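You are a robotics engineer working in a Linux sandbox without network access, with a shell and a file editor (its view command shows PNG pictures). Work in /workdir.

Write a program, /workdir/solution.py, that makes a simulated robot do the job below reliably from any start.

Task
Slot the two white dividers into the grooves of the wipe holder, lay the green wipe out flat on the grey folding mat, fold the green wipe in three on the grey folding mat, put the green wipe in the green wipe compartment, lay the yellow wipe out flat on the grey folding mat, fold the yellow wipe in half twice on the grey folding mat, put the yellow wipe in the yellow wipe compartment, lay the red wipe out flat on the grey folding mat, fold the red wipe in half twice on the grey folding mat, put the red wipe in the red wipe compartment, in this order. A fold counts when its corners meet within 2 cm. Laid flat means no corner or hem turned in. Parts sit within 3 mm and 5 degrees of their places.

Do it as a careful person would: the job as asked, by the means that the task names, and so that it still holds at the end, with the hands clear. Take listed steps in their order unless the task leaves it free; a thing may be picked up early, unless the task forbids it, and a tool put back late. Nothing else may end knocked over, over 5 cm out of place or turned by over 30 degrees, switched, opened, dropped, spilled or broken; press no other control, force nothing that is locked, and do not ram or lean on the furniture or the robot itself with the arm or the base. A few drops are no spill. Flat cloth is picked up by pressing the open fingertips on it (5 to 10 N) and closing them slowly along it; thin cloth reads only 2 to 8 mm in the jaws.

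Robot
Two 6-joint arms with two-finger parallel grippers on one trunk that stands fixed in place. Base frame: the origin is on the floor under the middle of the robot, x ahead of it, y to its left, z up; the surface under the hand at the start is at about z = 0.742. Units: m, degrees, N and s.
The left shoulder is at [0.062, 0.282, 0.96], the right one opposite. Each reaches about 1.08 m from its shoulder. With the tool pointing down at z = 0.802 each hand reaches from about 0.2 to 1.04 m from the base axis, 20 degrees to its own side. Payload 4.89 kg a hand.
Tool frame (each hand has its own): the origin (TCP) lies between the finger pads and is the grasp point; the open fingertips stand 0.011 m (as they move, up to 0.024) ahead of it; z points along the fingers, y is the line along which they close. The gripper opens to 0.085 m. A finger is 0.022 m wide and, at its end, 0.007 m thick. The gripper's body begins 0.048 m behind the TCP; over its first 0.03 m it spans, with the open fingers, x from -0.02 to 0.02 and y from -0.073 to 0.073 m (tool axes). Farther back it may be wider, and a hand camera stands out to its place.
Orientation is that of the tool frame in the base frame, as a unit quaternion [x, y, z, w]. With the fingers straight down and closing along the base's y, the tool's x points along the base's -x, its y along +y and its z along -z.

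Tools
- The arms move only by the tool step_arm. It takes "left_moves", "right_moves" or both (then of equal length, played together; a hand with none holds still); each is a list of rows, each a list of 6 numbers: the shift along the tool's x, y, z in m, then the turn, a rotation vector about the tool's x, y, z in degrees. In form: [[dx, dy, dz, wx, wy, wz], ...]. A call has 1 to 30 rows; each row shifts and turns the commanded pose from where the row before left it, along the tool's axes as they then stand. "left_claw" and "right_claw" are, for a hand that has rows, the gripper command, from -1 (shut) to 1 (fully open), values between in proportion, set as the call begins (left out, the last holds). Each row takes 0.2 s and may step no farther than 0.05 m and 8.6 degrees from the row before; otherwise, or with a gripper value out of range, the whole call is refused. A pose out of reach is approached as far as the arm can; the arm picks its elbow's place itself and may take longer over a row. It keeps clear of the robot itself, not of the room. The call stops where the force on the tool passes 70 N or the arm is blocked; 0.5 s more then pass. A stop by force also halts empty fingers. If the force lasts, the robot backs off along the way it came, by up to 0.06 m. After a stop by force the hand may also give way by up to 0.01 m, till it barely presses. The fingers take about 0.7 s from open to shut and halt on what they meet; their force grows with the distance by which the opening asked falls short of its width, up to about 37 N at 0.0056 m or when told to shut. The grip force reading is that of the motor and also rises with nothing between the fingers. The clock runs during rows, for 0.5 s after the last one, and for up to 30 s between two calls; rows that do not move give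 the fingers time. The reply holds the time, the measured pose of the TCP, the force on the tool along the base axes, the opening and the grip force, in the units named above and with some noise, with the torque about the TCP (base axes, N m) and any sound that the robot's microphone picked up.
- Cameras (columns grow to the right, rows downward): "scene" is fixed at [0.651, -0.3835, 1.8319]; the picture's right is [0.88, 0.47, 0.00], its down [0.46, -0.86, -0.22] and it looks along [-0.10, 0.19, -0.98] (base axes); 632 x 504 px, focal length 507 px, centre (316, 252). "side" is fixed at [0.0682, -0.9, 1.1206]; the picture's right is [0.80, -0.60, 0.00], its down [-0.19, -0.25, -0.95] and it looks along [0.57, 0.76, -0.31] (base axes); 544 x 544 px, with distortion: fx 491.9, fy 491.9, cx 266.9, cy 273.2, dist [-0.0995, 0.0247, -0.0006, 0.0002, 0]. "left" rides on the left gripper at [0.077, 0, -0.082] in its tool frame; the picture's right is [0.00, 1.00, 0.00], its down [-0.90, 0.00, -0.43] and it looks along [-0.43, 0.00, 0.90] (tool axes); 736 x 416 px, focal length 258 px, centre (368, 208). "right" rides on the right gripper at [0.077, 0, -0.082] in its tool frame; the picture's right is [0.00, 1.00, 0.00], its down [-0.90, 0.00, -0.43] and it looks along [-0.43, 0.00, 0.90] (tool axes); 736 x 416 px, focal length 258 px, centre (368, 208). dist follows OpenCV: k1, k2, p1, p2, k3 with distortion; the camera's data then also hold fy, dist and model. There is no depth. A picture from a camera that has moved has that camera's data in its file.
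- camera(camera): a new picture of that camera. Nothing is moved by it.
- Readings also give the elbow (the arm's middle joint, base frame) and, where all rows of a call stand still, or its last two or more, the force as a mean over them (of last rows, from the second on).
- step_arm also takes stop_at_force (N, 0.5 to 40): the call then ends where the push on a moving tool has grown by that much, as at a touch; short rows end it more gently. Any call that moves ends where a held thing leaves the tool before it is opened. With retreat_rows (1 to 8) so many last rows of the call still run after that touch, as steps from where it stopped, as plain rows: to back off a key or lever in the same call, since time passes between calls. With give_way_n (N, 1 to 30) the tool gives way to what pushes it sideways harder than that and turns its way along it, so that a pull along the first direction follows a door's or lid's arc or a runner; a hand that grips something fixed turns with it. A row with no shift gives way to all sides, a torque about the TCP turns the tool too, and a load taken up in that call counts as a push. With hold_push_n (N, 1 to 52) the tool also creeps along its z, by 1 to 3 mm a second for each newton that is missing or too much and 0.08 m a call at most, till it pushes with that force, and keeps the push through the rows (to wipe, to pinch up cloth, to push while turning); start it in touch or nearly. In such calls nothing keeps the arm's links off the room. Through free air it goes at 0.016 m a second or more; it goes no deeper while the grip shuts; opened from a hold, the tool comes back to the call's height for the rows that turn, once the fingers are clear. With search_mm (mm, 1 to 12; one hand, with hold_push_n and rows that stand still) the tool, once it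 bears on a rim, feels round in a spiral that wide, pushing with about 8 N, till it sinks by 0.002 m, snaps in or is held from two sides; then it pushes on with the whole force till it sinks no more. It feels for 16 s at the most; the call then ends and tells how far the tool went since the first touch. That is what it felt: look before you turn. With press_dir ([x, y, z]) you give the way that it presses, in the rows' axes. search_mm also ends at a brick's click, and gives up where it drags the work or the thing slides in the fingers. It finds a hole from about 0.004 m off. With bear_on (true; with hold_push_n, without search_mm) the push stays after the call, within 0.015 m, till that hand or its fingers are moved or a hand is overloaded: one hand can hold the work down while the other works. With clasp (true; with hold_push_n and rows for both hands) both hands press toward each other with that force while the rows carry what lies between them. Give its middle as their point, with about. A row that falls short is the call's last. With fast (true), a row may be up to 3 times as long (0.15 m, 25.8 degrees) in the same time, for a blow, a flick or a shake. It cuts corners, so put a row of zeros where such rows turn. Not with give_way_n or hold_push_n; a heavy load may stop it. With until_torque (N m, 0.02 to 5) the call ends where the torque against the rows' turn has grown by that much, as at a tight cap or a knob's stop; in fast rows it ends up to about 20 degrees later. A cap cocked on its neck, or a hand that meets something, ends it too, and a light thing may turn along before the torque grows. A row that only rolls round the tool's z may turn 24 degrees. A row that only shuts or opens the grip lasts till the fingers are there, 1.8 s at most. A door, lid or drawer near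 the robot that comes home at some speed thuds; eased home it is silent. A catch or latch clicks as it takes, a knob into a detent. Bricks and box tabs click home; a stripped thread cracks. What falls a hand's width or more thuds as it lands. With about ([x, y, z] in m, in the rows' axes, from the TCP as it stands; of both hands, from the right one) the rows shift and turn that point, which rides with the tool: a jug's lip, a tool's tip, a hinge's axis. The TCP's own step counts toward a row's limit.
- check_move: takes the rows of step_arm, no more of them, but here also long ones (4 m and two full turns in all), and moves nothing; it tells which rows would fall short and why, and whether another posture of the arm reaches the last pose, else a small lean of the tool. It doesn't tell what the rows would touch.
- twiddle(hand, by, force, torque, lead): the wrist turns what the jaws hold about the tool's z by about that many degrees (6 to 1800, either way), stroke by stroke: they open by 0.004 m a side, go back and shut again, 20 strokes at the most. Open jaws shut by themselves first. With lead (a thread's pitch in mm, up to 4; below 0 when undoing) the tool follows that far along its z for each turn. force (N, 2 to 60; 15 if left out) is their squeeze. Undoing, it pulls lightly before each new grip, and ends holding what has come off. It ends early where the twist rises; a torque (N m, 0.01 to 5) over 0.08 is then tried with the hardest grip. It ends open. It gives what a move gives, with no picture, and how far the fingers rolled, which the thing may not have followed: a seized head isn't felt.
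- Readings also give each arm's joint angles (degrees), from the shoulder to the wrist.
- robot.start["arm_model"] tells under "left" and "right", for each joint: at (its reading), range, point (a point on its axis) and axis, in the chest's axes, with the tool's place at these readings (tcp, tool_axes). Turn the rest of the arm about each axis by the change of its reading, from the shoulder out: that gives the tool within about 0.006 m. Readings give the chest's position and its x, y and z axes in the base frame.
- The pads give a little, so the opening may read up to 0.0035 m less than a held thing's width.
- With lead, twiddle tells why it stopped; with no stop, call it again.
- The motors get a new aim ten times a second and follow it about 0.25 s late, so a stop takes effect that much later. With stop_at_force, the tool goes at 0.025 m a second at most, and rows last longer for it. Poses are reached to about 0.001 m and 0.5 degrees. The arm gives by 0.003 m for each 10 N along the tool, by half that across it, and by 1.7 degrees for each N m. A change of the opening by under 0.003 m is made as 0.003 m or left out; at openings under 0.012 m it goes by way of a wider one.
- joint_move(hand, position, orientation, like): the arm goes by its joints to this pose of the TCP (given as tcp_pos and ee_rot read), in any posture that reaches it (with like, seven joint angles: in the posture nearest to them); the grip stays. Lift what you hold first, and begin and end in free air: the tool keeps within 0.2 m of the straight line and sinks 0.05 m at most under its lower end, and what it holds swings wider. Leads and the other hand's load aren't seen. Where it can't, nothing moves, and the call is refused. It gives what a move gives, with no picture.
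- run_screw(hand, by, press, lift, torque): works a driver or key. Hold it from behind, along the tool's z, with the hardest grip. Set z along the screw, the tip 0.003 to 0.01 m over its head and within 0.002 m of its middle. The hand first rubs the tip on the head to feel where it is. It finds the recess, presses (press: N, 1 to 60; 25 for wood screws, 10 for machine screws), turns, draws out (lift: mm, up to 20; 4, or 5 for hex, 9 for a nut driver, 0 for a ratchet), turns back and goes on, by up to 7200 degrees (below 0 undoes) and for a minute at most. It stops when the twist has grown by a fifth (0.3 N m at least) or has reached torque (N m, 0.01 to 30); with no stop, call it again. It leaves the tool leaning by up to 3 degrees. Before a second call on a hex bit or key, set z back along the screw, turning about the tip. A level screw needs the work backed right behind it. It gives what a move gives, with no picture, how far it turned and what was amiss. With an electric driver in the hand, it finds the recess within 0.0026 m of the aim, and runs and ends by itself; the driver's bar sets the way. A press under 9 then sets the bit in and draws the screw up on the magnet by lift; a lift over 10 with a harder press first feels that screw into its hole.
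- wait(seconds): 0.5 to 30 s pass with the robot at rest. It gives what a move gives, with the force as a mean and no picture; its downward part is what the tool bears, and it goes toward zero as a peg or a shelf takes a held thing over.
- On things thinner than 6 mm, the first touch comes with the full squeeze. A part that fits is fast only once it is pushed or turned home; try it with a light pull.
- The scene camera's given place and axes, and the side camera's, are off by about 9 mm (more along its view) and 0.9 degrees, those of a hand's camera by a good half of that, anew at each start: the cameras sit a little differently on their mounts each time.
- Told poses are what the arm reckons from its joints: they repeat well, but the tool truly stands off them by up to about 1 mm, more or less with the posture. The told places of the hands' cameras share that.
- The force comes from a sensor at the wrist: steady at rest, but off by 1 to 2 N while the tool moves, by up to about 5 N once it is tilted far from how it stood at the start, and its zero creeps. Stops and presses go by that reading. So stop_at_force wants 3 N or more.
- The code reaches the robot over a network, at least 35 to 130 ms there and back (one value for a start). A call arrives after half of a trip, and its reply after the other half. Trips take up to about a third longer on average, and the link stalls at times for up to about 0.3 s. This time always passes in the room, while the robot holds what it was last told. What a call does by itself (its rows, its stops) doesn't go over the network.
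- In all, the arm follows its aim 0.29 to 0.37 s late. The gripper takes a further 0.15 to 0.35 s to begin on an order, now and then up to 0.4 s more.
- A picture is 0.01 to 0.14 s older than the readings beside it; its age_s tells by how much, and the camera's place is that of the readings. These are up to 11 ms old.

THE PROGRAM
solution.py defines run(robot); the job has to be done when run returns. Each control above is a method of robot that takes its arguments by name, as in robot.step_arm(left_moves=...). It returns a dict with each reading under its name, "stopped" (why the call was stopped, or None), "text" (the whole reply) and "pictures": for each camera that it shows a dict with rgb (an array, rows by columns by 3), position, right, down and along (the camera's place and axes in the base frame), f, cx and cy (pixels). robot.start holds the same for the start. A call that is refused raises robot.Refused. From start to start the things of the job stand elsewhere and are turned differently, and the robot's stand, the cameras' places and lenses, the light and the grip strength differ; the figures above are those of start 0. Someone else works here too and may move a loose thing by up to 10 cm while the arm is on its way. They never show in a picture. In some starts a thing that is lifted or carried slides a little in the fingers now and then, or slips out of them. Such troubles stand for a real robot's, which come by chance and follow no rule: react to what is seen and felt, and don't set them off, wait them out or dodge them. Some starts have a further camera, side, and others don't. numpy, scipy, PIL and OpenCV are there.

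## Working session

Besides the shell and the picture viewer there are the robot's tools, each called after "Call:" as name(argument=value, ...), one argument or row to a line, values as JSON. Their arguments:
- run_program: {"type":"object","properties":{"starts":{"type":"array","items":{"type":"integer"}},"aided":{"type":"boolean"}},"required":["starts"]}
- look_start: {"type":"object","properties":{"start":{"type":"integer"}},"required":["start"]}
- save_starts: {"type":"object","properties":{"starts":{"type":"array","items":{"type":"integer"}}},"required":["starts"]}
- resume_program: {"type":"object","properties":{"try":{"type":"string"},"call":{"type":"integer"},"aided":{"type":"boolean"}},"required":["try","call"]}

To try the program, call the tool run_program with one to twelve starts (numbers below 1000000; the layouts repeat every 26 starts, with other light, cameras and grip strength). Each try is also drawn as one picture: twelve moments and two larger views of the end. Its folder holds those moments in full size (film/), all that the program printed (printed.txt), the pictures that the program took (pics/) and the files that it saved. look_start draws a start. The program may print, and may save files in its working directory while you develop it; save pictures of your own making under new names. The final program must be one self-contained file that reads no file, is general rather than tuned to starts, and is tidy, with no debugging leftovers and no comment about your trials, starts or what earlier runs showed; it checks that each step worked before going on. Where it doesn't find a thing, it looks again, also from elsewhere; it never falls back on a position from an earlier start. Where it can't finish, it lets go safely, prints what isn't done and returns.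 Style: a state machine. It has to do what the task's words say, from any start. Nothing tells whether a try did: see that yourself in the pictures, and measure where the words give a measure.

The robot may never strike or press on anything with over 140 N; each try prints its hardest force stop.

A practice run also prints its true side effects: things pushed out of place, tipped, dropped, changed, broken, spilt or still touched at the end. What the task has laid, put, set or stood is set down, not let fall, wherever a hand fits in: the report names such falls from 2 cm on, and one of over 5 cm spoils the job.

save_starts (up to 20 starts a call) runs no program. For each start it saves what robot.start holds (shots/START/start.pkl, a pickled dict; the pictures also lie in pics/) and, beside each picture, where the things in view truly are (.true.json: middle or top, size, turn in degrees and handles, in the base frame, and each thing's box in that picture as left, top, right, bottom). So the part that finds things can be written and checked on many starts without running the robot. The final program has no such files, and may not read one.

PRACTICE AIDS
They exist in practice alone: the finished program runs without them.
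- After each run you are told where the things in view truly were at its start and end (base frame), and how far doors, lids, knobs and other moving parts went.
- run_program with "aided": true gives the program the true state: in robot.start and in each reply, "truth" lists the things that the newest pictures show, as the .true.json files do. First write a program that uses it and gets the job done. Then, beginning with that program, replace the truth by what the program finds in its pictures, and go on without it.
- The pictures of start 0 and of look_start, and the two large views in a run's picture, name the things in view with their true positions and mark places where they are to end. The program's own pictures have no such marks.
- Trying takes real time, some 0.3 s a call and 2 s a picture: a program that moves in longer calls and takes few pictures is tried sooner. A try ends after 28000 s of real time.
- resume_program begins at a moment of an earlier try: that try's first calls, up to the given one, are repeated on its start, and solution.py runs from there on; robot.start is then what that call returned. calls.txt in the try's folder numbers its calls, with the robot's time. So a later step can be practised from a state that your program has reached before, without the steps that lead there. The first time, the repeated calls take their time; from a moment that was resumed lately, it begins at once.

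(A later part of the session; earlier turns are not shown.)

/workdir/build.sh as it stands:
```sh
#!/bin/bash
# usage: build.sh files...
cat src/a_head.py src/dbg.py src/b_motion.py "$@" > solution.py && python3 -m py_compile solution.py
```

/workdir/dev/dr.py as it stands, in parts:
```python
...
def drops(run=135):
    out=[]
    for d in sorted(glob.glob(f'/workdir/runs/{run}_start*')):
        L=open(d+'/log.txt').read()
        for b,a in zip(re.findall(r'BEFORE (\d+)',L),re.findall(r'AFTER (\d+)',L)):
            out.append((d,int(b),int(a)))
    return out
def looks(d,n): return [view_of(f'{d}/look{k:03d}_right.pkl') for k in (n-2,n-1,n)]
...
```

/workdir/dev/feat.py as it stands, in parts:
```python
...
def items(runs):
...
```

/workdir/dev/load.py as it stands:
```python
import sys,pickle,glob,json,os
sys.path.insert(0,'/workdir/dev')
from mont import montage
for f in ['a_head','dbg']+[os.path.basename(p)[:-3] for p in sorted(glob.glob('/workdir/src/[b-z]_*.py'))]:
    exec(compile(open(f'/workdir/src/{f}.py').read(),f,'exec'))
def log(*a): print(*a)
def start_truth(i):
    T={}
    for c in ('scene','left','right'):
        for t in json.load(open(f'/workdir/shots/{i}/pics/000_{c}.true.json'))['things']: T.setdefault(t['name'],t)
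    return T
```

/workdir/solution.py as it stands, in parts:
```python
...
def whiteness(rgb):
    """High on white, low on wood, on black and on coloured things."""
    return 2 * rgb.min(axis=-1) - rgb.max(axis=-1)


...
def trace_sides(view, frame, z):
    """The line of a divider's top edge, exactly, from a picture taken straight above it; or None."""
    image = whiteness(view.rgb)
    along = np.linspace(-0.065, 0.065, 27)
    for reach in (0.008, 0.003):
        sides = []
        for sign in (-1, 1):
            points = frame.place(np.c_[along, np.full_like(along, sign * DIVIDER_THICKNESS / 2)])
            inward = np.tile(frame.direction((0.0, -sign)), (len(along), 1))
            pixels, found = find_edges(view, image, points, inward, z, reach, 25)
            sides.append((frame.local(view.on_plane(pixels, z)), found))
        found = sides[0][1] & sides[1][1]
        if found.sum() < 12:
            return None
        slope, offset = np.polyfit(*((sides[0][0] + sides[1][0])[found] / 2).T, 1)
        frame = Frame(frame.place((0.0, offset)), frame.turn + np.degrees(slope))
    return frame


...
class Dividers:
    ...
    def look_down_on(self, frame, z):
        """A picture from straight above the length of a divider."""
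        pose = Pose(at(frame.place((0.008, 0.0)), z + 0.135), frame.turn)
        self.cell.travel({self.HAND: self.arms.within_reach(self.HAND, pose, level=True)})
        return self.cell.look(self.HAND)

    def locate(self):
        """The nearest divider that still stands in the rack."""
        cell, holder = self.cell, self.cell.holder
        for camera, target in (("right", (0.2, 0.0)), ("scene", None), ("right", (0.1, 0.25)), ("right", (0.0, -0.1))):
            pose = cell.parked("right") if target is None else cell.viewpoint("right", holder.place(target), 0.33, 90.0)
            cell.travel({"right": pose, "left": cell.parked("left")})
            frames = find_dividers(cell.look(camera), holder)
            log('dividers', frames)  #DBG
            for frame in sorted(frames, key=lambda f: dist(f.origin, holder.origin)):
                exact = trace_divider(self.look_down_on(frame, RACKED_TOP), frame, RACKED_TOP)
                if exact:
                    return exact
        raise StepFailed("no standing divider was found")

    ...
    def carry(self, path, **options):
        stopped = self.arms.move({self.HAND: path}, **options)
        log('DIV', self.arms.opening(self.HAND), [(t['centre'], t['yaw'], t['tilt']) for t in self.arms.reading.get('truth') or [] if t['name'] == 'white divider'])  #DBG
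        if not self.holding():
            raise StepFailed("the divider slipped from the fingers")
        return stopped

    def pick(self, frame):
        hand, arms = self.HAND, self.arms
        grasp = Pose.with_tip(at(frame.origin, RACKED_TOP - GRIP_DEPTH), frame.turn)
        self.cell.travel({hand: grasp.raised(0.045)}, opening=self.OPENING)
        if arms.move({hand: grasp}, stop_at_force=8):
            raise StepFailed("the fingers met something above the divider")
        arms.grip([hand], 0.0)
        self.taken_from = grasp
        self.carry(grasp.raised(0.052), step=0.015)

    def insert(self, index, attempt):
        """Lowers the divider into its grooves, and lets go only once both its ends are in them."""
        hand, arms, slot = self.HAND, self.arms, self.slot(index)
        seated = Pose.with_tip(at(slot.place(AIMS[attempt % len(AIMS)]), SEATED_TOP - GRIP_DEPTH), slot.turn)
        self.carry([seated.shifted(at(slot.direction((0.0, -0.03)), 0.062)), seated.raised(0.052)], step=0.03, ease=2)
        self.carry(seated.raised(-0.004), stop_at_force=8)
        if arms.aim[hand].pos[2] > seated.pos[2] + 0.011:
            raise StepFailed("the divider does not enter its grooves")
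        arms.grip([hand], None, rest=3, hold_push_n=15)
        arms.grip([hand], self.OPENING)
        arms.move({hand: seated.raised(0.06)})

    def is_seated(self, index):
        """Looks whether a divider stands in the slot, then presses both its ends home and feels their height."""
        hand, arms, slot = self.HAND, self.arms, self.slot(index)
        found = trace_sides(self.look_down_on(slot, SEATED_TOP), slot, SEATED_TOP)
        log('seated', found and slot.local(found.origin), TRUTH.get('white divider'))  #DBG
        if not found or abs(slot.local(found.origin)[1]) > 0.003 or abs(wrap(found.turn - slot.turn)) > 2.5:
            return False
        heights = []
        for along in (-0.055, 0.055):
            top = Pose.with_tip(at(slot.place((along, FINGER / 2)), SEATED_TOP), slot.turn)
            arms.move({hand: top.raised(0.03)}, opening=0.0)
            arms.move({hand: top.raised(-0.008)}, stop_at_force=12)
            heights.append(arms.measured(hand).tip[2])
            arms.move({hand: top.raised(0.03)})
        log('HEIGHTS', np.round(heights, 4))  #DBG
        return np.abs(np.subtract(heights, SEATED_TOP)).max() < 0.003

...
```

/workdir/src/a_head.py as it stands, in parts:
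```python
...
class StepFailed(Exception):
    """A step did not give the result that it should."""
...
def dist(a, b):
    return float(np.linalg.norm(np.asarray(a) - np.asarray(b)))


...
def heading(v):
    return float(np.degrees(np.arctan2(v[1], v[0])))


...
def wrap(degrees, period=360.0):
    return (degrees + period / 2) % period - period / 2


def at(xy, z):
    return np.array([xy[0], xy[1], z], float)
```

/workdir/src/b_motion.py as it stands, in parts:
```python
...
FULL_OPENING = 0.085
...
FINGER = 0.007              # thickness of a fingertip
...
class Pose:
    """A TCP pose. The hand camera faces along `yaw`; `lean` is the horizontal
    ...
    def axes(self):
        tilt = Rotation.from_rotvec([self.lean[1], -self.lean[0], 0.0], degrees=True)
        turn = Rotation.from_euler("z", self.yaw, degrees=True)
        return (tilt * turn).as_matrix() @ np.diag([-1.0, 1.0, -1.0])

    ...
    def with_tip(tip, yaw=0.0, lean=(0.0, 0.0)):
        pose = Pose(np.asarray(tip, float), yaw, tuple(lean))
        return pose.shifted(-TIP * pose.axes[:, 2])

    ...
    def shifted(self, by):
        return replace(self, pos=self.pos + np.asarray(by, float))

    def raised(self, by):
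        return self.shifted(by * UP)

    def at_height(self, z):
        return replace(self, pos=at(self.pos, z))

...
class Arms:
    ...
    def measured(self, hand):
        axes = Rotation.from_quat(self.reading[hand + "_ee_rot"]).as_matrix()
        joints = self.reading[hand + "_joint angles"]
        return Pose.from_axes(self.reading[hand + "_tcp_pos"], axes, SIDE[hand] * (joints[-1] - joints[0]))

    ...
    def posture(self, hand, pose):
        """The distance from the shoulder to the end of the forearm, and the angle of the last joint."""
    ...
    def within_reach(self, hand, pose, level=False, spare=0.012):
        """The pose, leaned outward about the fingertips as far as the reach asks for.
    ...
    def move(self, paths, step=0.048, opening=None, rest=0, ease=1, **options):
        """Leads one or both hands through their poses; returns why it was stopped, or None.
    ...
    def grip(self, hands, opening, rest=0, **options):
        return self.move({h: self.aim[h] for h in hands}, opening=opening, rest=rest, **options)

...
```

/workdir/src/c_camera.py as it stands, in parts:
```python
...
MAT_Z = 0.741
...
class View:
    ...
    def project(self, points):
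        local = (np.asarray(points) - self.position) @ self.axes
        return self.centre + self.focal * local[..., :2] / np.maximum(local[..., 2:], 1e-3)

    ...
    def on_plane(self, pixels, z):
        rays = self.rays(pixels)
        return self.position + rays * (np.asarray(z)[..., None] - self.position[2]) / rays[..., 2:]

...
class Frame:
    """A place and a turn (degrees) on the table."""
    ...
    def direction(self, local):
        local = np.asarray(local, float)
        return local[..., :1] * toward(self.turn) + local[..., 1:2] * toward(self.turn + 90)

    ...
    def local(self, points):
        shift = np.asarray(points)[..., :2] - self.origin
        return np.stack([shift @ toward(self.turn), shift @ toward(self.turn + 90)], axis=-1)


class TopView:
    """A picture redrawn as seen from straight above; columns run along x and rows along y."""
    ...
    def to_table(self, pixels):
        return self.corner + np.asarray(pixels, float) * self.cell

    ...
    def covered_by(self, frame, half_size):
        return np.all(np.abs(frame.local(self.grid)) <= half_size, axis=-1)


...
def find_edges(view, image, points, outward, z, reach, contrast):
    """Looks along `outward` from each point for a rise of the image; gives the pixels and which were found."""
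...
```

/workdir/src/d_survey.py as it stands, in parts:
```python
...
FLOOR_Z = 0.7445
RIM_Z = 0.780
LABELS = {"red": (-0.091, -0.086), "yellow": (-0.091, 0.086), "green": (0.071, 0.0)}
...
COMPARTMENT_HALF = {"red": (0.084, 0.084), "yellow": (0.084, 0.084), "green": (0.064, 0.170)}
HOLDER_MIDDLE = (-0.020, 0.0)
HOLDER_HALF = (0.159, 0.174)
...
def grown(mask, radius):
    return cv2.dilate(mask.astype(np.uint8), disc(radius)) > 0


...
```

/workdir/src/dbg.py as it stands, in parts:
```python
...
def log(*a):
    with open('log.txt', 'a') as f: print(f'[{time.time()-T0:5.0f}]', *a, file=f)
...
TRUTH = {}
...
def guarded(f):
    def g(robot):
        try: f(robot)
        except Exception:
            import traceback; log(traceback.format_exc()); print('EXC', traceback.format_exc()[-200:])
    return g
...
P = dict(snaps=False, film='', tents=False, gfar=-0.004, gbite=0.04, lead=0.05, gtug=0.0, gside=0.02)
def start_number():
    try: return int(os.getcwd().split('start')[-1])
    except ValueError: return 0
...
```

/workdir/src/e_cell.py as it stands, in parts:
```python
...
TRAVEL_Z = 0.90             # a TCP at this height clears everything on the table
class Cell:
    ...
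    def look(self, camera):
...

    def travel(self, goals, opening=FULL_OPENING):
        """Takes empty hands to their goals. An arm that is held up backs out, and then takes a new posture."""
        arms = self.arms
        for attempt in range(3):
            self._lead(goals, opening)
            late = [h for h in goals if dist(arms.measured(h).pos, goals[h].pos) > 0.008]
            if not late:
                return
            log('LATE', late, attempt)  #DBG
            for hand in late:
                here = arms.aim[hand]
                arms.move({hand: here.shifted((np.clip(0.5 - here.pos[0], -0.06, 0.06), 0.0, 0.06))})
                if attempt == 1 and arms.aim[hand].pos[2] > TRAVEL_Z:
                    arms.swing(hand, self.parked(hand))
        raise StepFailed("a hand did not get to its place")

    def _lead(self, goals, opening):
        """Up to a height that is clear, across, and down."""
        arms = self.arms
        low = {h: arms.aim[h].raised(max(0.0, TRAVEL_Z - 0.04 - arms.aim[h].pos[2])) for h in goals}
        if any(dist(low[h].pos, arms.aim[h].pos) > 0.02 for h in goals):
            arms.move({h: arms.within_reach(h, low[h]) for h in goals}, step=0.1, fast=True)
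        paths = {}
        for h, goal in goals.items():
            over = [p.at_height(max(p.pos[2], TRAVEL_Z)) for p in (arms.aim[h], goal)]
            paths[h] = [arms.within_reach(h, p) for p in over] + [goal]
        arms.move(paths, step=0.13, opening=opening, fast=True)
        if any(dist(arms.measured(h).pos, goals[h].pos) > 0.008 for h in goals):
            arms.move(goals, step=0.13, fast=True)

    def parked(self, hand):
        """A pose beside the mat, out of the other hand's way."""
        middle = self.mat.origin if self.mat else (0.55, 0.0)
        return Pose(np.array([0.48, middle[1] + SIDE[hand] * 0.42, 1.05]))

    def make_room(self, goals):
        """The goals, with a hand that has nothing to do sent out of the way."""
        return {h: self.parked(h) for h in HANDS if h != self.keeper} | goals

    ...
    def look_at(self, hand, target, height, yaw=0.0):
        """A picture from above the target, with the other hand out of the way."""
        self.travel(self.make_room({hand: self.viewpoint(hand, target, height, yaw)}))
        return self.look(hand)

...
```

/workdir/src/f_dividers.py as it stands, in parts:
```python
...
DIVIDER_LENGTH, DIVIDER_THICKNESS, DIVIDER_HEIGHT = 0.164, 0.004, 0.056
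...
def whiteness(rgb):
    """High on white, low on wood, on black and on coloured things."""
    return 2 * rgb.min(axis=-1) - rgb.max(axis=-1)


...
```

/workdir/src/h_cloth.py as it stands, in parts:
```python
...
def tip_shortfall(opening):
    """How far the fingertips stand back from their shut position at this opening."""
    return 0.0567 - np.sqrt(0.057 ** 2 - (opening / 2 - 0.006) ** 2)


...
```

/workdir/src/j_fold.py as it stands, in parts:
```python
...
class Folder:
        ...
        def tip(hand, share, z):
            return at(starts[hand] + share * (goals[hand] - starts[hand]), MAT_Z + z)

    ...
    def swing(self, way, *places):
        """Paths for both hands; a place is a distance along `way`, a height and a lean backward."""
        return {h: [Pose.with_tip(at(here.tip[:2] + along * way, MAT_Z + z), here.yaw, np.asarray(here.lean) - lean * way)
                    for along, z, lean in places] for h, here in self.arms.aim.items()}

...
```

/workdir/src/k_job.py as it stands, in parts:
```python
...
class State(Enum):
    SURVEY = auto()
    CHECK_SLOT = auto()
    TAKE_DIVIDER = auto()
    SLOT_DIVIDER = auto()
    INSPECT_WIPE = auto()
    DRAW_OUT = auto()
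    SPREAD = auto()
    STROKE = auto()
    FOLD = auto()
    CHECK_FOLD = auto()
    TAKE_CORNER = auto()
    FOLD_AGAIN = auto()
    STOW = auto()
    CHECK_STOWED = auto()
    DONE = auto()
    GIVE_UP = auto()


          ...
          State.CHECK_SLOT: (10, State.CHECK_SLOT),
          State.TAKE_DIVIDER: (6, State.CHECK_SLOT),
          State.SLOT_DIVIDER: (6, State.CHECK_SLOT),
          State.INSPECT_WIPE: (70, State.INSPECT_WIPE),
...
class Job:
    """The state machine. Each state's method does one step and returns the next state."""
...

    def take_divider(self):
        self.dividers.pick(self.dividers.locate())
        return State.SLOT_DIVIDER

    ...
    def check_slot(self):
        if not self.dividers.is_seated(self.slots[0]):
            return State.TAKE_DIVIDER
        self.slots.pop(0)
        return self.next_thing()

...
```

```bash
cd /workdir; grep -h trace_divider runs/13*/log.txt runs/12*/log.txt | awk '{print $NF}' | python3 -c "
import sys,numpy as np
a=np.array([float(x) for x in sys.stdin]); print(len(a), np.percentile(a,[0,5,25,50,75,95,100]).round(4))"
grep -h -B3 'does not enter' runs/1[0-3]*/log.txt | grep ' t=' | grep stop_at | cut -c1-150 | tail -8
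cat > dev/dr3.py <<'E'
from dr import *
from multiprocessing import Pool
def find_faces(view, middle, half, z, width, count=3, c=0.012, floor=0.7, sig=1.0):
    top = TopView(view, middle, half, z, 0.0015)
    white = whiteness(top.rgb)
    shade = ndimage.gaussian_filter(np.maximum(white / np.percentile(white[top.seen], 93), floor), sig)
    slope = np.array(np.gradient(shade)) * ~grown(~top.seen, 4)
    slope /= np.sqrt((slope ** 2).sum(axis=0) + c ** 2)
    bulge = -(np.gradient(slope[0], axis=0) + np.gradient(slope[1], axis=1)).astype(np.float32)
    length, width = DIVIDER_LENGTH / top.cell, width / top.cell
    offsets, turns, scores = np.dstack(np.meshgrid(*[np.arange(-80, 81)] * 2)), np.arange(0.0, 180.0, 2.0), []
    for turn in turns:
        along, across = np.abs(Frame(np.zeros(2), turn).local(offsets)).transpose(2, 0, 1)
        ends = np.interp(along - length / 2, (-0.5, 0.5, 5, 6, 22, 23), (1, 0, 0, -1, -1, 0) if width<9 else (1,0,0,0,0,0))
        scores.append(cv2.filter2D(bulge, -1, ends * np.clip(0.5 + width / 2 - across, 0, 1), borderType=cv2.BORDER_CONSTANT))
    scores=np.array(scores)/(2*(length+width))
    best, turn = scores.max(axis=0), turns[scores.argmax(axis=0)]
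    out=[]
    for _ in range(count):
        _, peak, _, place = cv2.minMaxLoc(best)
        f = Frame(top.to_table(place), turn[place[::-1]])
        out.append((peak, f))
        best[top.covered_by(f, (0.12, width*top.cell/2+0.007))] = 0
    return out
PAR=[('S',0.80,0.005,dict(c=0.015,floor=0.7,sig=.8)),('S',0.80,0.005,dict(c=0.03,floor=0.7,sig=.8)),('S',0.80,0.005,dict(c=0.015,floor=0.82,sig=.8)),('L',FLOOR_Z+0.004,0.056,dict(c=0.015,floor=0.7,sig=.8)),('L',FLOOR_Z+0.004,0.056,dict(c=0.015,floor=0.82,sig=.8))]
def one(k):
    d,b,a=drops()[k]; R=[]
    v,dd=looks(d,a)[1]
    holder=Frame(*dd['holder']); T=dd['truth']['white divider']
    for tag,z,w,kw in PAR:
        tr,fa=[],[0]
        F=find_faces(v,holder.place((0.07,0)),0.24,z,w,4,**kw)
        for t in T:
            if (t['tilt']>60)==(tag=='L'): tr.append(max([p for p,f in F if dist(f.origin,t['centre'][:2])<0.02],default=0))
        fa+=[p for p,f in F if min(dist(f.origin,t['centre'][:2]) for t in T if (t['tilt']>60)==(tag=='L') or 1)>0.02]
        R.append((tr,max(fa)))
    return R
if __name__=='__main__':
    cv2.setNumThreads(1)
    R=Pool(2).map(one,range(24))
    for k,p in enumerate(PAR):
        print(p,'\n true',np.sort(sum([r[k][0] for r in R],[]))[:10].round(2),'\n false',np.sort([r[k][1] for r in R])[::-1][:10].round(2))
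E
cd dev; time python3 dr3.py
```

```text
62 [0.1553 0.1637 0.164  0.1642 0.1646 0.1654 0.1666]
[   69]   t=62.8 (1.8s, real 2.5) r [0.5746, -0.4576, 0.8301] e38 F[-1.5, 0.1, -0.6] o0.004 {'stop_at_force': 8} stopped in row 2 (right hand): the fo
[   67]   t=62.0 (2.0s, real 2.0) r [0.6735, -0.4599, 0.8234] e31 F[1.1, 0.5, -0.9] o0.004 {'stop_at_force': 8} stopped in row 2 (right hand): the for
('S', 0.8, 0.005, {'c': 0.015, 'floor': 0.7, 'sig': 0.8}) 
 true [0.87 0.93 0.93 0.94 0.94 0.94 0.94 0.94 0.95 0.95] 
 false [0.95 0.94 0.94 0.93 0.93 0.93 0.93 0.93 0.92 0.92]
('S', 0.8, 0.005, {'c': 0.03, 'floor': 0.7, 'sig': 0.8}) 
 true [0.84 0.86 0.88 0.88 0.89 0.89 0.9  0.9  0.9  0.91] 
 false [0.87 0.86 0.86 0.85 0.85 0.85 0.85 0.84 0.84 0.84]
('S', 0.8, 0.005, {'c': 0.015, 'floor': 0.82, 'sig': 0.8}) 
 true [0.87 0.87 0.88 0.89 0.9  0.9  0.91 0.91 0.91 0.91] 
 false [0.87 0.86 0.86 0.85 0.85 0.85 0.85 0.83 0.82 0.82]
('L', 0.7485, 0.056, {'c': 0.015, 'floor': 0.7, 'sig': 0.8}) 
 true [0.   0.69 0.73 0.74 0.76 0.77 0.87 0.87 0.88 0.91] 
 false [0.7  0.66 0.65 0.6  0.55 0.54 0.54 0.54 0.54 0.53]
('L', 0.7485, 0.056, {'c': 0.015, 'floor': 0.82, 'sig': 0.8}) 
 true [0.   0.5  0.55 0.59 0.59 0.69 0.73 0.75 0.77 0.77] 
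 false [0.61 0.54 0.5  0.49 0.49 0.49 0.48 0.48 0.48 0.48]
real	0m29.551s
user	0m54.912s
sys	0m2.952s
```

```bash
cd /workdir; grep -h -o 'stopped in row.*' runs/1[23]*/log.txt | sed 's/[0-9.]\+/N/g' | cut -c1-120 | sort | uniq -c | sort -rn | head; grep -c LATE runs/1[23]*/log.txt | grep -v ':0'; grep -n 'LATE' -B3 runs/1[23]*/log.txt | grep -v 'start232' | cut -c1-260 | head -24
```

```text
    292 stopped in row N (left hand): the force on the tool changed by as much as was asked; the commanded pose now li 
    261 stopped in row N (right hand): the force on the tool changed by as much as was asked; the commanded pose now l 
     21 stopped in row N (right hand): the force on the tool passed its limit at N N (the readings are from after the ['stops so
     19 stopped in row N (right hand): the held thing left the tool; the commanded pose is now the measured one 
     18 stopped in row N (right hand): the force on the tool passed its limit at N N (the readings are from after the ['right ha
     17 stopped in row N (left hand): the force on the tool changed by as much as was asked; the commanded pose now li ['stops s
     14 stopped in row N (right hand): the force on the tool changed by as much as was asked; the commanded pose now  
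     12 stopped in row N (left hand): the held thing left the tool; the commanded pose is now the measured one 
      8 stopped in row N (right hand): the force on the tool changed by as much as was asked; the commanded pose now l ['stops s
      8 stopped in row N (left hand): the force on the tool changed by as much as was asked; the commanded pose now l 
runs/132_start232/log.txt:15
--
--
--
--
```

```bash
cd /workdir; cp -r src old/src_v17; cat > src/f_dividers.py <<'E'

# ---------------------------------------------------------------- dividers

DIVIDER_LENGTH, DIVIDER_THICKNESS, DIVIDER_HEIGHT = 0.164, 0.004, 0.056
SEATED_TOP = 0.800
RACKED_TOP = 0.808
TOPS = (RACKED_TOP, SEATED_TOP, 0.796)      # of a divider that stands in the rack, in the holder, on the table
GRIP_Z = RIM_Z + 0.002      # of the fingertips on a standing divider
SLOTS = (0.086, -0.086)     # their middles along the line of the grooves
AIMS = ((0.0, 0.0), (0.0, 0.0), (0.002, 0.0), (-0.002, 0.0), (0.0, 0.0015), (0.0, -0.0015))     # off a slot, attempt by attempt
SEARCH_PLACES = ((0.1, 0.0), (-0.03, 0.33), (0.25, -0.05), (0.25, 0.25))       # in the holder's frame


def whiteness(rgb):
    """High on white, low on wood, on black and on coloured things."""
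    return 2 * rgb.min(axis=-1) - rgb.max(axis=-1)


def on_walls(holder, points):
    """Which points lie on the holder's outer walls or on its middle wall."""
    local = holder.local(points)
    outer = (np.abs(local - HOLDER_MIDDLE) - HOLDER_HALF).max(axis=-1) + 0.002
    return (np.abs(outer) < 0.004) | ((outer < 0) & (local[..., 0] < 0.0) & (np.abs(local[..., 1]) < 0.004))


def find_faces(view, holder, middle, z, width, least):
    """Frames (x along the length) of white faces at this height that are as long as a divider and this wide.
    A face counts where at least that share of its border is brighter inside than outside."""
    top = TopView(view, middle, 0.24, z, 0.0015)
    white = whiteness(top.rgb) * ~on_walls(holder, view.on_plane(view.project(top.grid), RIM_Z))
    level = np.percentile(top.rgb.max(axis=2)[top.seen], 60)
    slope = np.array(np.gradient(ndimage.gaussian_filter(np.maximum(white / level, P.get('floor', 0.7)), 0.8))) * ~grown(~top.seen, 4)
    slope /= np.sqrt((slope ** 2).sum(axis=0) + P.get('c', 0.015) ** 2)
    bulge = -(np.gradient(slope[0], axis=0) + np.gradient(slope[1], axis=1)).astype(np.float32)
    size = np.array([DIVIDER_LENGTH, width]) / top.cell
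    offsets, turns = np.dstack(np.meshgrid(*[np.arange(-60, 61)] * 2)), np.arange(0.0, 180.0, 2.0)
    shapes = (np.clip(0.5 - (np.abs(Frame(np.zeros(2), turn).local(offsets)) - size / 2).max(axis=-1), 0, 1) for turn in turns)
    scores = np.array([cv2.filter2D(bulge, -1, shape, borderType=cv2.BORDER_CONSTANT) for shape in shapes]) / (2 * size.sum())
    best, frames = scores.max(axis=0), []
    while best.max() > least:
        row, column = np.unravel_index(best.argmax(), best.shape)
        frames.append(Frame(top.to_table((column, row)), turns[scores[:, row, column].argmax()]))
        P.setdefault('scores', []).append(best.max())  #DBG
        best[top.covered_by(frames[-1], (0.12, width / 2 + 0.007))] = 0.0
    return frames


def trace_sides(view, frame, z):
    """The line of a divider's top edge, exactly, from a picture taken straight above it; or None."""
    image = whiteness(view.rgb)
    along = np.linspace(-0.065, 0.065, 27)
    for reach in (0.008, 0.003):
        sides = []
        for sign in (-1, 1):
            points = frame.place(np.c_[along, np.full_like(along, sign * DIVIDER_THICKNESS / 2)])
            inward = np.tile(frame.direction((0.0, -sign)), (len(along), 1))
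            pixels, found = find_edges(view, image, points, inward, z, reach, 18)
            sides.append((frame.local(view.on_plane(pixels, z)), found))
        (right, on_right), (left, on_left) = sides
        found = on_right & on_left & (np.abs(left[:, 1] - right[:, 1] - DIVIDER_THICKNESS) < 0.0025)
        if found.sum() < 10:
            return None
        slope, offset = np.polyfit(*((right + left)[found] / 2).T, 1)
        frame = Frame(frame.place((0.0, offset)), frame.turn + np.degrees(slope))
    return frame


def trace_divider(view, frame):
    """The same, with the frame's origin midway between the ends, and the height that their distance tells; or None."""
    frame = trace_sides(view, frame, RACKED_TOP)
    if frame is None:
        return None
    ends = np.array([(-1.0, 0.0), (1.0, 0.0)])
    pixels, found = find_edges(view, whiteness(view.rgb), frame.place(ends * DIVIDER_LENGTH / 2), frame.direction(-ends), RACKED_TOP, 0.018, 12)
    top = min(TOPS, key=lambda z: abs(dist(*view.on_plane(pixels, z)) - DIVIDER_LENGTH))
    first, last = view.on_plane(pixels, top)[:, :2]
    log('trace_divider', frame, found, top, dist(first, last))  #DBG
    if not found.all() or abs(dist(first, last) - DIVIDER_LENGTH) > 0.007:
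        return None
    return Frame((first + last) / 2, heading(last - first) % 360), top


class Dividers:
    """Takes dividers from where they stand and slots them into the holder, with the right hand."""
    HAND = "right"
    OPENING = 0.026

    def __init__(self, cell):
        self.cell, self.arms = cell, cell.arms
        self.taken_from = None  # the pose in which the hand took what it holds
        self.depth = 0.0        # of the fingertips below the divider's top edge

    def slot(self, index):
        return Frame(self.cell.holder.place((0.0, SLOTS[index])), self.cell.holder.turn + 90)

    def look_down_on(self, frame, z):
        """A picture from straight above the length of a divider."""
        pose = Pose(at(frame.place((0.008, 0.0)), z + 0.135), frame.turn)
        self.cell.travel({self.HAND: self.arms.within_reach(self.HAND, pose, level=True)})
        return self.cell.look(self.HAND)

    def search(self, places, z, width, least):
        """Rough frames of dividers' faces, view by view; those nearest to the grooves come first."""
        cell, holder = self.cell, self.cell.holder
        for place in holder.place(places):
            view = cell.look_at(self.HAND, place, 0.41, holder.turn + 90)
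            frames = find_faces(view, holder, place, z, width, least)
            log('faces', width, [(holder.local(f.origin).round(3).tolist(), f.turn) for f in frames], np.round(P.pop('scores', []), 2))  #DBG
            yield from sorted(frames, key=lambda frame: abs(holder.local(frame.origin)[0]))

    def locate(self, index):
        """The top edge of a divider that stands anywhere but in the slots before this one, and its height."""
        for frame in self.search(SEARCH_PLACES, 0.804, DIVIDER_THICKNESS + 0.001, 0.8):
            if not any(np.all(np.abs(self.slot(k).local(frame.origin)) < (0.05, 0.006)) for k in range(index)):
                traced = trace_divider(self.look_down_on(frame, RACKED_TOP), frame)
                if traced:
                    return traced
        raise StepFailed("no standing divider was found")

    def carry(self, path, **options):
        stopped = self.arms.move({self.HAND: path}, **options)
        log('DIV', self.arms.opening(self.HAND), [(t['centre'], t['yaw'], t['tilt']) for t in self.arms.reading.get('truth') or [] if t['name'] == 'white divider'])  #DBG
        if self.arms.opening(self.HAND) < 0.001:
            raise StepFailed("the divider slipped from the fingers")
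        return stopped

    def grasp(self, pose, opening):
        hand, arms = self.HAND, self.arms
        self.cell.travel(self.cell.make_room({hand: pose.at_height(max(pose.pos[2] + 0.03, SEATED_TOP + 0.05))}), opening=opening)
        if arms.move({hand: pose}, stop_at_force=8):
            raise StepFailed("the fingers met something above the divider")
        arms.grip([hand], 0.0)
        self.taken_from = pose

    def release(self, opening=OPENING):
        self.taken_from = None
        self.arms.grip([self.HAND], opening)

    def pick(self, frame, top):
        self.grasp(Pose.with_tip(at(frame.origin, GRIP_Z), frame.turn), self.OPENING)
        self.depth = top - GRIP_Z
        self.carry(self.taken_from.raised(RACKED_TOP + DIVIDER_HEIGHT + 0.004 - top), step=0.015)

    def insert(self, index, attempt):
        """Lowers the divider into its grooves, and lets go only once both its ends are in them."""
        hand, arms, slot = self.HAND, self.arms, self.slot(index)
        seated = Pose.with_tip(at(slot.place(AIMS[attempt % len(AIMS)]), SEATED_TOP - self.depth), slot.turn)
        self.carry([seated.shifted(at(slot.direction((0.0, -0.03)), 0.066)), seated.raised(0.052)], step=0.03, ease=2)
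        self.carry(seated.raised(-0.006), stop_at_force=8)
        if arms.aim[hand].pos[2] > seated.pos[2] + 0.011:
            raise StepFailed("the divider does not enter its grooves")
        arms.grip([hand], None, rest=3, hold_push_n=15)
        self.release()
        arms.move({hand: seated.raised(0.06)})

    def is_seated(self, index):
        """Looks whether a divider stands in the slot, then presses both its ends home and feels their height."""
        hand, arms, slot = self.HAND, self.arms, self.slot(index)
        found = trace_sides(self.look_down_on(slot, SEATED_TOP), slot, SEATED_TOP)
        log('seated', found and slot.local(found.origin), [(self.cell.holder.local(np.array(t['centre'])).round(3).tolist(), t['centre'][2], t['yaw'], t['tilt']) for t in TRUTH.get('white divider', [])])  #DBG
        if not found or abs(slot.local(found.origin)[1]) > 0.003 or abs(wrap(found.turn - slot.turn)) > 2.5:
            return False
        heights = []
        for along in (-0.055, 0.055):
            top = Pose.with_tip(at(slot.place((along, FINGER / 2)), SEATED_TOP), slot.turn)
            arms.move({hand: top.raised(0.03)}, opening=0.0)
            arms.move({hand: top.raised(-0.008)}, stop_at_force=12)
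            heights.append(arms.measured(hand).tip[2])
            arms.move({hand: top.raised(0.03)})
        log('HEIGHTS', np.round(heights, 4))  #DBG
        return np.abs(np.subtract(heights, SEATED_TOP)).max() < 0.003

    def find_fallen(self):
        """A rough frame of a divider that lies flat, or None."""
        return next(self.search(SEARCH_PLACES[:2], FLOOR_Z + DIVIDER_THICKNESS, DIVIDER_HEIGHT, 0.62), None)

    def free_end(self, frame):
        """The frame, with its x pointing away from an end that has room for a finger on each side; or None."""
        holder = self.cell.holder
        if np.any(np.abs(holder.local(frame.origin) - HOLDER_MIDDLE) > HOLDER_HALF):
            return frame
        for turned in (frame, Frame(frame.origin, frame.turn - 180)):
            beside = holder.local(turned.place(((-0.05, -0.054), (-0.05, 0.054)))) - LABELS["green"]
            if np.all(np.abs(beside) < COMPARTMENT_HALF["green"]):
                return turned
        return None

    def draw_clear(self, frame):
        """Feels how high a fallen divider lies, and drags it clear of the walls. Gives its frame and that height."""
        cell, hand, arms, opening = self.cell, self.HAND, self.arms, 0.08
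        for _ in range(4):
            pose = Pose.with_tip(at(frame.origin, MAT_Z - 0.02), frame.turn - 90)
            cell.travel({hand: pose.at_height(SEATED_TOP + 0.03)}, opening=opening)
            arms.move({hand: pose}, stop_at_force=4)
            top = arms.measured(hand).tip[2] + tip_shortfall(opening)
            if self.free_end(frame) is None:
                middle = cell.holder.place((LABELS["green"][0], cell.holder.local(frame.origin)[1] / 2))
                frame = Frame(middle, cell.holder.turn + 90)
                arms.move({hand: Pose(at(middle, arms.aim[hand].pos[2]), frame.turn - 90)}, step=0.01, hold_push_n=8)
            view = cell.look_at(hand, frame.origin, 0.30, frame.turn - 90)
            frames = find_faces(view, cell.holder, frame.origin, top, DIVIDER_HEIGHT, 0.62)
            log('fallen', round(top, 4), [(cell.holder.local(f.origin).round(3).tolist(), f.turn) for f in frames], np.round(P.pop('scores', []), 2), [(cell.holder.local(np.array(t['centre'])).round(3).tolist(), t['centre'][2], t['yaw'], t['tilt']) for t in TRUTH.get('white divider', [])])  #DBG
            if not frames:
                break
            frame = frames[0]
            if self.free_end(frame):
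                return self.free_end(frame), top
        raise StepFailed("the fallen divider could not be drawn clear")

    def stand_up(self, frame):
        """The right hand lifts a fallen divider by its long edges; the left takes it by its faces and stands it on the mat."""
        cell, arms, mat = self.cell, self.arms, self.cell.mat
        frame, top = self.draw_clear(frame)
        tip_z = top - DIVIDER_THICKNESS - 0.001 - tip_shortfall(DIVIDER_HEIGHT)
        self.grasp(Pose.with_tip(at(frame.place((-0.05, 0.0)), tip_z), frame.turn), 0.07)
        if abs(arms.opening("right") - DIVIDER_HEIGHT) > 0.005:
            raise StepFailed("the fingers did not catch the fallen divider")
        offer = Pose.with_tip((0.5, -0.1, TRAVEL_Z), 90.0, (45.0, 0.0))
        take = Pose.with_tip(offer.tip + (0.0, 0.1, 0.0) - 0.006 * offer.axes[:, 2], -90.0, (-45.0, 0.0))
        back = -take.axes[:, 2]
        self.carry([self.taken_from.at_height(TRAVEL_Z), offer], step=0.03, ease=2)
        cell.travel({"left": take.shifted(0.05 * back)}, opening=self.OPENING)
        if arms.move({"left": take.shifted(0.004 * back)}, stop_at_force=6):
            raise StepFailed("the left hand met the divider's edge")
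        arms.grip(["left"], 0.0)
        if not 0.001 < arms.opening("left") < 0.008:
            raise StepFailed("the left hand did not catch the divider")
        self.release(0.075)
        arms.move({"right": offer.shifted(-0.05 * offer.axes[:, 2])})
        cell.travel({"right": cell.parked("right")})
        stood = Pose.with_tip(at(mat.place((-0.08, 0.05)), MAT_Z + DIVIDER_HEIGHT / 2 + 0.004), mat.turn - 90)
        arms.move({"left": [stood.at_height(TRAVEL_Z), stood.raised(0.02)]}, step=0.03, ease=2)
        arms.move({"left": stood.raised(-0.01)}, stop_at_force=5)
        arms.grip(["left"], self.OPENING)
        arms.move({"left": stood.raised(0.06)})
        log('STOOD', [(t['centre'], t['yaw'], t['tilt']) for t in arms.reading.get('truth') or [] if t['name'] == 'white divider'])  #DBG

    def let_go(self):
        """Frees the hands after a mishap. A divider that is still held goes back where it was taken."""
        hand, arms = self.HAND, self.arms
        if arms.opening("left") < self.OPENING:
            arms.grip(["left"], 0.04)
        self.cell.travel({"left": self.cell.parked("left")})
        if self.taken_from and arms.opening(hand) > 0.001:
            above = self.taken_from.at_height(TRAVEL_Z)
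            arms.move({hand: [arms.aim[hand].at_height(TRAVEL_Z), above, self.taken_from.raised(0.05)]}, step=0.03)
            arms.move({hand: self.taken_from.raised(-0.004)}, stop_at_force=12)
        self.release(arms.opening(hand) + 0.02)

E
python3 - <<'E'
p='/workdir/src/k_job.py'; s=open(p).read()
s=s.replace("    TAKE_DIVIDER = auto()\n","    RAISE_DIVIDER = auto()\n    TAKE_DIVIDER = auto()\n")
s=s.replace("""          State.TAKE_DIVIDER: (6, State.CHECK_SLOT),
          State.SLOT_DIVIDER: (6, State.CHECK_SLOT),""","""          State.RAISE_DIVIDER: (10, State.TAKE_DIVIDER),
          State.TAKE_DIVIDER: (8, State.CHECK_SLOT),
          State.SLOT_DIVIDER: (8, State.CHECK_SLOT),""")
s=s.replace("""    def take_divider(self):
        self.dividers.pick(self.dividers.locate())
""","""    def raise_divider(self):
        fallen = self.dividers.find_fallen()
        if fallen:
            self.dividers.stand_up(fallen)
        return State.TAKE_DIVIDER

    def take_divider(self):
        self.dividers.pick(*self.dividers.locate(self.slots[0]))
""")
s=s.replace("""        if not self.dividers.is_seated(self.slots[0]):
            return State.TAKE_DIVIDER""","""        if not self.dividers.is_seated(self.slots[0]):
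            return State.RAISE_DIVIDER""")
open(p,'w').write(s)
p='/workdir/src/e_cell.py'; s=open(p).read()
old=s[s.index('    def travel(self'):s.index('    def parked(self')]
new='''    def travel(self, goals, opening=FULL_OPENING):
        """Takes empty hands to their goals. An arm that is held up backs out, and then takes a new posture."""
        arms = self.arms
        for attempt in range(3):
            stopped = self._lead(goals, opening)
            late = [h for h in goals if dist(arms.measured(h).pos, goals[h].pos) > 0.008]
            if not late:
                return
            log('LATE', late, attempt)  #DBG
            for hand in late:
                here = arms.aim[hand]
                arms.move({hand: here.shifted((np.clip(0.5 - here.pos[0], -0.06, 0.06), 0.0, 0.06))})
                if attempt == 1 and arms.aim[hand].pos[2] > TRAVEL_Z:
                    arms.swing(hand, self.parked(hand))
            if stopped and "force" in stopped:
                break
        raise StepFailed("a hand did not get to its place")

    def _lead(self, goals, opening):
        """Up to a height that is clear, across, and down; returns why it was stopped, or None."""
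        arms = self.arms
        low = {h: arms.aim[h].raised(max(0.0, TRAVEL_Z - 0.04 - arms.aim[h].pos[2])) for h in goals}
        if any(dist(low[h].pos, arms.aim[h].pos) > 0.02 for h in goals):
            arms.move({h: arms.within_reach(h, low[h]) for h in goals}, step=0.1, fast=True)
        paths = {}
        for h, goal in goals.items():
            over = [p.at_height(max(p.pos[2], TRAVEL_Z)) for p in (arms.aim[h], goal)]
            paths[h] = [arms.within_reach(h, p) for p in over] + [goal]
        stopped = arms.move(paths, step=0.13, opening=opening, fast=True)
        if not stopped and any(dist(arms.measured(h).pos, goals[h].pos) > 0.008 for h in goals):
            return arms.move(goals, step=0.13, fast=True)
        return stopped

'''
s=s.replace(old,new); open(p,'w').write(s)
E
cat > dev/dr3.py <<'E'
from dr import *
from multiprocessing import Pool
PAR=[('S',0.804,0.005,dict(c=0.015,floor=0.7)),('S',0.804,0.005,dict(c=0.03,floor=0.7)),('S',0.804,0.005,dict(c=0.03,floor=0.8)),('L',FLOOR_Z+0.004,0.056,dict(c=0.015,floor=0.7)),('L',FLOOR_Z+0.004,0.056,dict(c=0.03,floor=0.7))]
def one(k):
    d,b,a=drops()[k]; R=[]
    j=1+k%2
    v,dd=looks(d,a)[j]
    holder=Frame(*dd['holder']); T=dd['truth']['white divider']
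    for tag,z,w,kw in PAR:
        tr,fa=[],[(0,)]
        P.update(kw)
        F=find_faces(v,holder,holder.place((0.1,0)),z,w,0.55); F=list(zip(P.pop('scores',[]),F))
        for t in T:
            if (t['tilt']>60)==(tag=='L'): tr.append(max([p for p,f in F if dist(f.origin,t['centre'][:2])<0.02],default=0))
        fa+=[(round(float(p),2),k,*(1000*holder.local(f.origin)).astype(int).tolist(),int(f.turn)) for p,f in F if min(dist(f.origin,t['centre'][:2]) for t in T)>0.02]
        R.append((tr,max(fa)))
    return R
if __name__=='__main__':
    cv2.setNumThreads(1)
    R=Pool(2).map(one,range(24))
    for k,p in enumerate(PAR):
        print(p,'\n true',np.sort(sum([r[k][0] for r in R],[]))[:10].round(2),'\n false',sorted([r[k][1] for r in R])[::-1][:7])
E
cd dev; time python3 dr3.py
```

```text
('S', 0.804, 0.005, {'c': 0.015, 'floor': 0.7}) 
 true [0.76 0.85 0.86 0.87 0.9  0.95 0.95 0.95 0.96 0.96] 
 false [(0.76, 13, -72, -11, 0), (0.75, 19, -72, -10, 0), (0.71, 14, 8, 150, 0), (0.71, 3, -72, -10, 0), (0.69, 23, 56, 20, 90), (0.69, 8, -29, 148, 0), (0.68, 22, 3, 149, 0)]
('S', 0.804, 0.005, {'c': 0.03, 'floor': 0.7}) 
 true [0.6  0.74 0.79 0.82 0.88 0.91 0.92 0.93 0.93 0.93] 
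 false [(0.67, 19, -72, -10, 0), (0.65, 13, -72, -11, 0), (0.6, 3, -72, -10, 0), (0.57, 18, -84, -10, 0), (0.55, 23, 56, -22, 90), (0,), (0,)]
('S', 0.804, 0.005, {'c': 0.03, 'floor': 0.8}) 
 true [0.   0.66 0.72 0.82 0.88 0.9  0.91 0.91 0.91 0.91] 
 false [(0.56, 19, -70, -10, 0), (0.55, 23, 56, -22, 90), (0,), (0,), (0,), (0,), (0,)]
('L', 0.7485, 0.056, {'c': 0.015, 'floor': 0.7}) 
 true [0.   0.67 0.74 0.77 0.81 0.81 0.82 0.84 0.89 0.91] 
 false [(0.69, 9, -27, -78, 90), (0.63, 18, -29, 107, 90), (0.59, 19, 56, -73, 90), (0.59, 17, 23, -121, 0), (0.58, 5, 88, -66, 90), (0.57, 15, 26, -121, 0), (0.57, 14, 23, -121, 0)]
('L', 0.7485, 0.056, {'c': 0.03, 'floor': 0.7}) 
 true [0.   0.61 0.7  0.71 0.74 0.76 0.77 0.78 0.84 0.86] 
 false [(0.57, 9, -27, -78, 90), (0,), (0,), (0,), (0,), (0,), (0,)]
real	0m27.870s
user	0m50.994s
sys	0m3.257s
```

```bash
cd /workdir; python3 - <<'E'
p='/workdir/src/f_dividers.py'; s=open(p).read()
s=s.replace("P.get('floor', 0.7)","0.7").replace("P.get('c', 0.015)","0.025")
s=s.replace("DIVIDER_THICKNESS + 0.001, 0.8)","DIVIDER_THICKNESS + 0.001, 0.7)").replace("DIVIDER_HEIGHT, 0.62)","DIVIDER_HEIGHT, 0.58)")
s=s.replace("((0.1, 0.0), (-0.03, 0.33), (0.25, -0.05), (0.25, 0.25))","((0.1, 0.0), (-0.03, 0.33), (0.0, -0.03), (0.1, 0.15))")
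open(p,'w').write(s)
E
cat > dev/e53.py <<'E'

DROPS = {300: {0: (0.165, 0, 0)}, 301: {1: (0.06, 12, 0)}, 302: {0: (0.139, 0, 0), 1: (0.03, 0, 0)}, 303: {0: (0.125, 0, 0)},
         304: {1: (0.005, 0, 0)}, 305: {0: (0.09, -15, 0)}, 306: {0: (0.07, 0, 0)}, 307: {1: (0.19, 0, 0)},
         308: {0: (0.03, -15, 0)}, 309: {0: (0.012, 0, 0)}, 310: {1: (0.135, 0, 8)}, 311: {1: (0.10, 8, -15)}}
_ins, _next = Dividers.insert, Job.next_thing
def _insert(D, n, attempt):
    drop = DROPS[start_number()].pop(n, None)
    if not drop: return _ins(D, n, attempt)
    arms, holder = D.arms, D.cell.holder
    x, lean, turn = drop
    here = arms.aim['right']; x0 = holder.local(here.pos)[0]; slot = D.slot(n)
    def pose(x):
        s = (x0 - x) / (x0 - 0.03)
        return Pose.with_tip(at(holder.place((x, min(s, 1) * SLOTS[n])), 0.835), slot.turn + turn, (lean, 0.0))
    arms.move({'right': pose(min(x + 0.02, x0))}, step=0.03)
    arms.move({'right': pose(x - 0.04)}, step=0.03, opening=0.02)
    arms.grip(['right'], 0.0)
    raise StepFailed('forced drop')
def _nt(self):
    if not self.slots: self.colours = []
    return _next(self)
Dividers.insert, Job.next_thing = _insert, _nt
_cs = Job.check_slot
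def _c(self):
    if self.cell.arms.reading['t'] > 170: return State.DONE
    return _cs(self)
Job.check_slot = _c
run = guarded(run)
E
./build.sh src/[c-k]_*.py dev/e53.py
```

```text
(no output)
```

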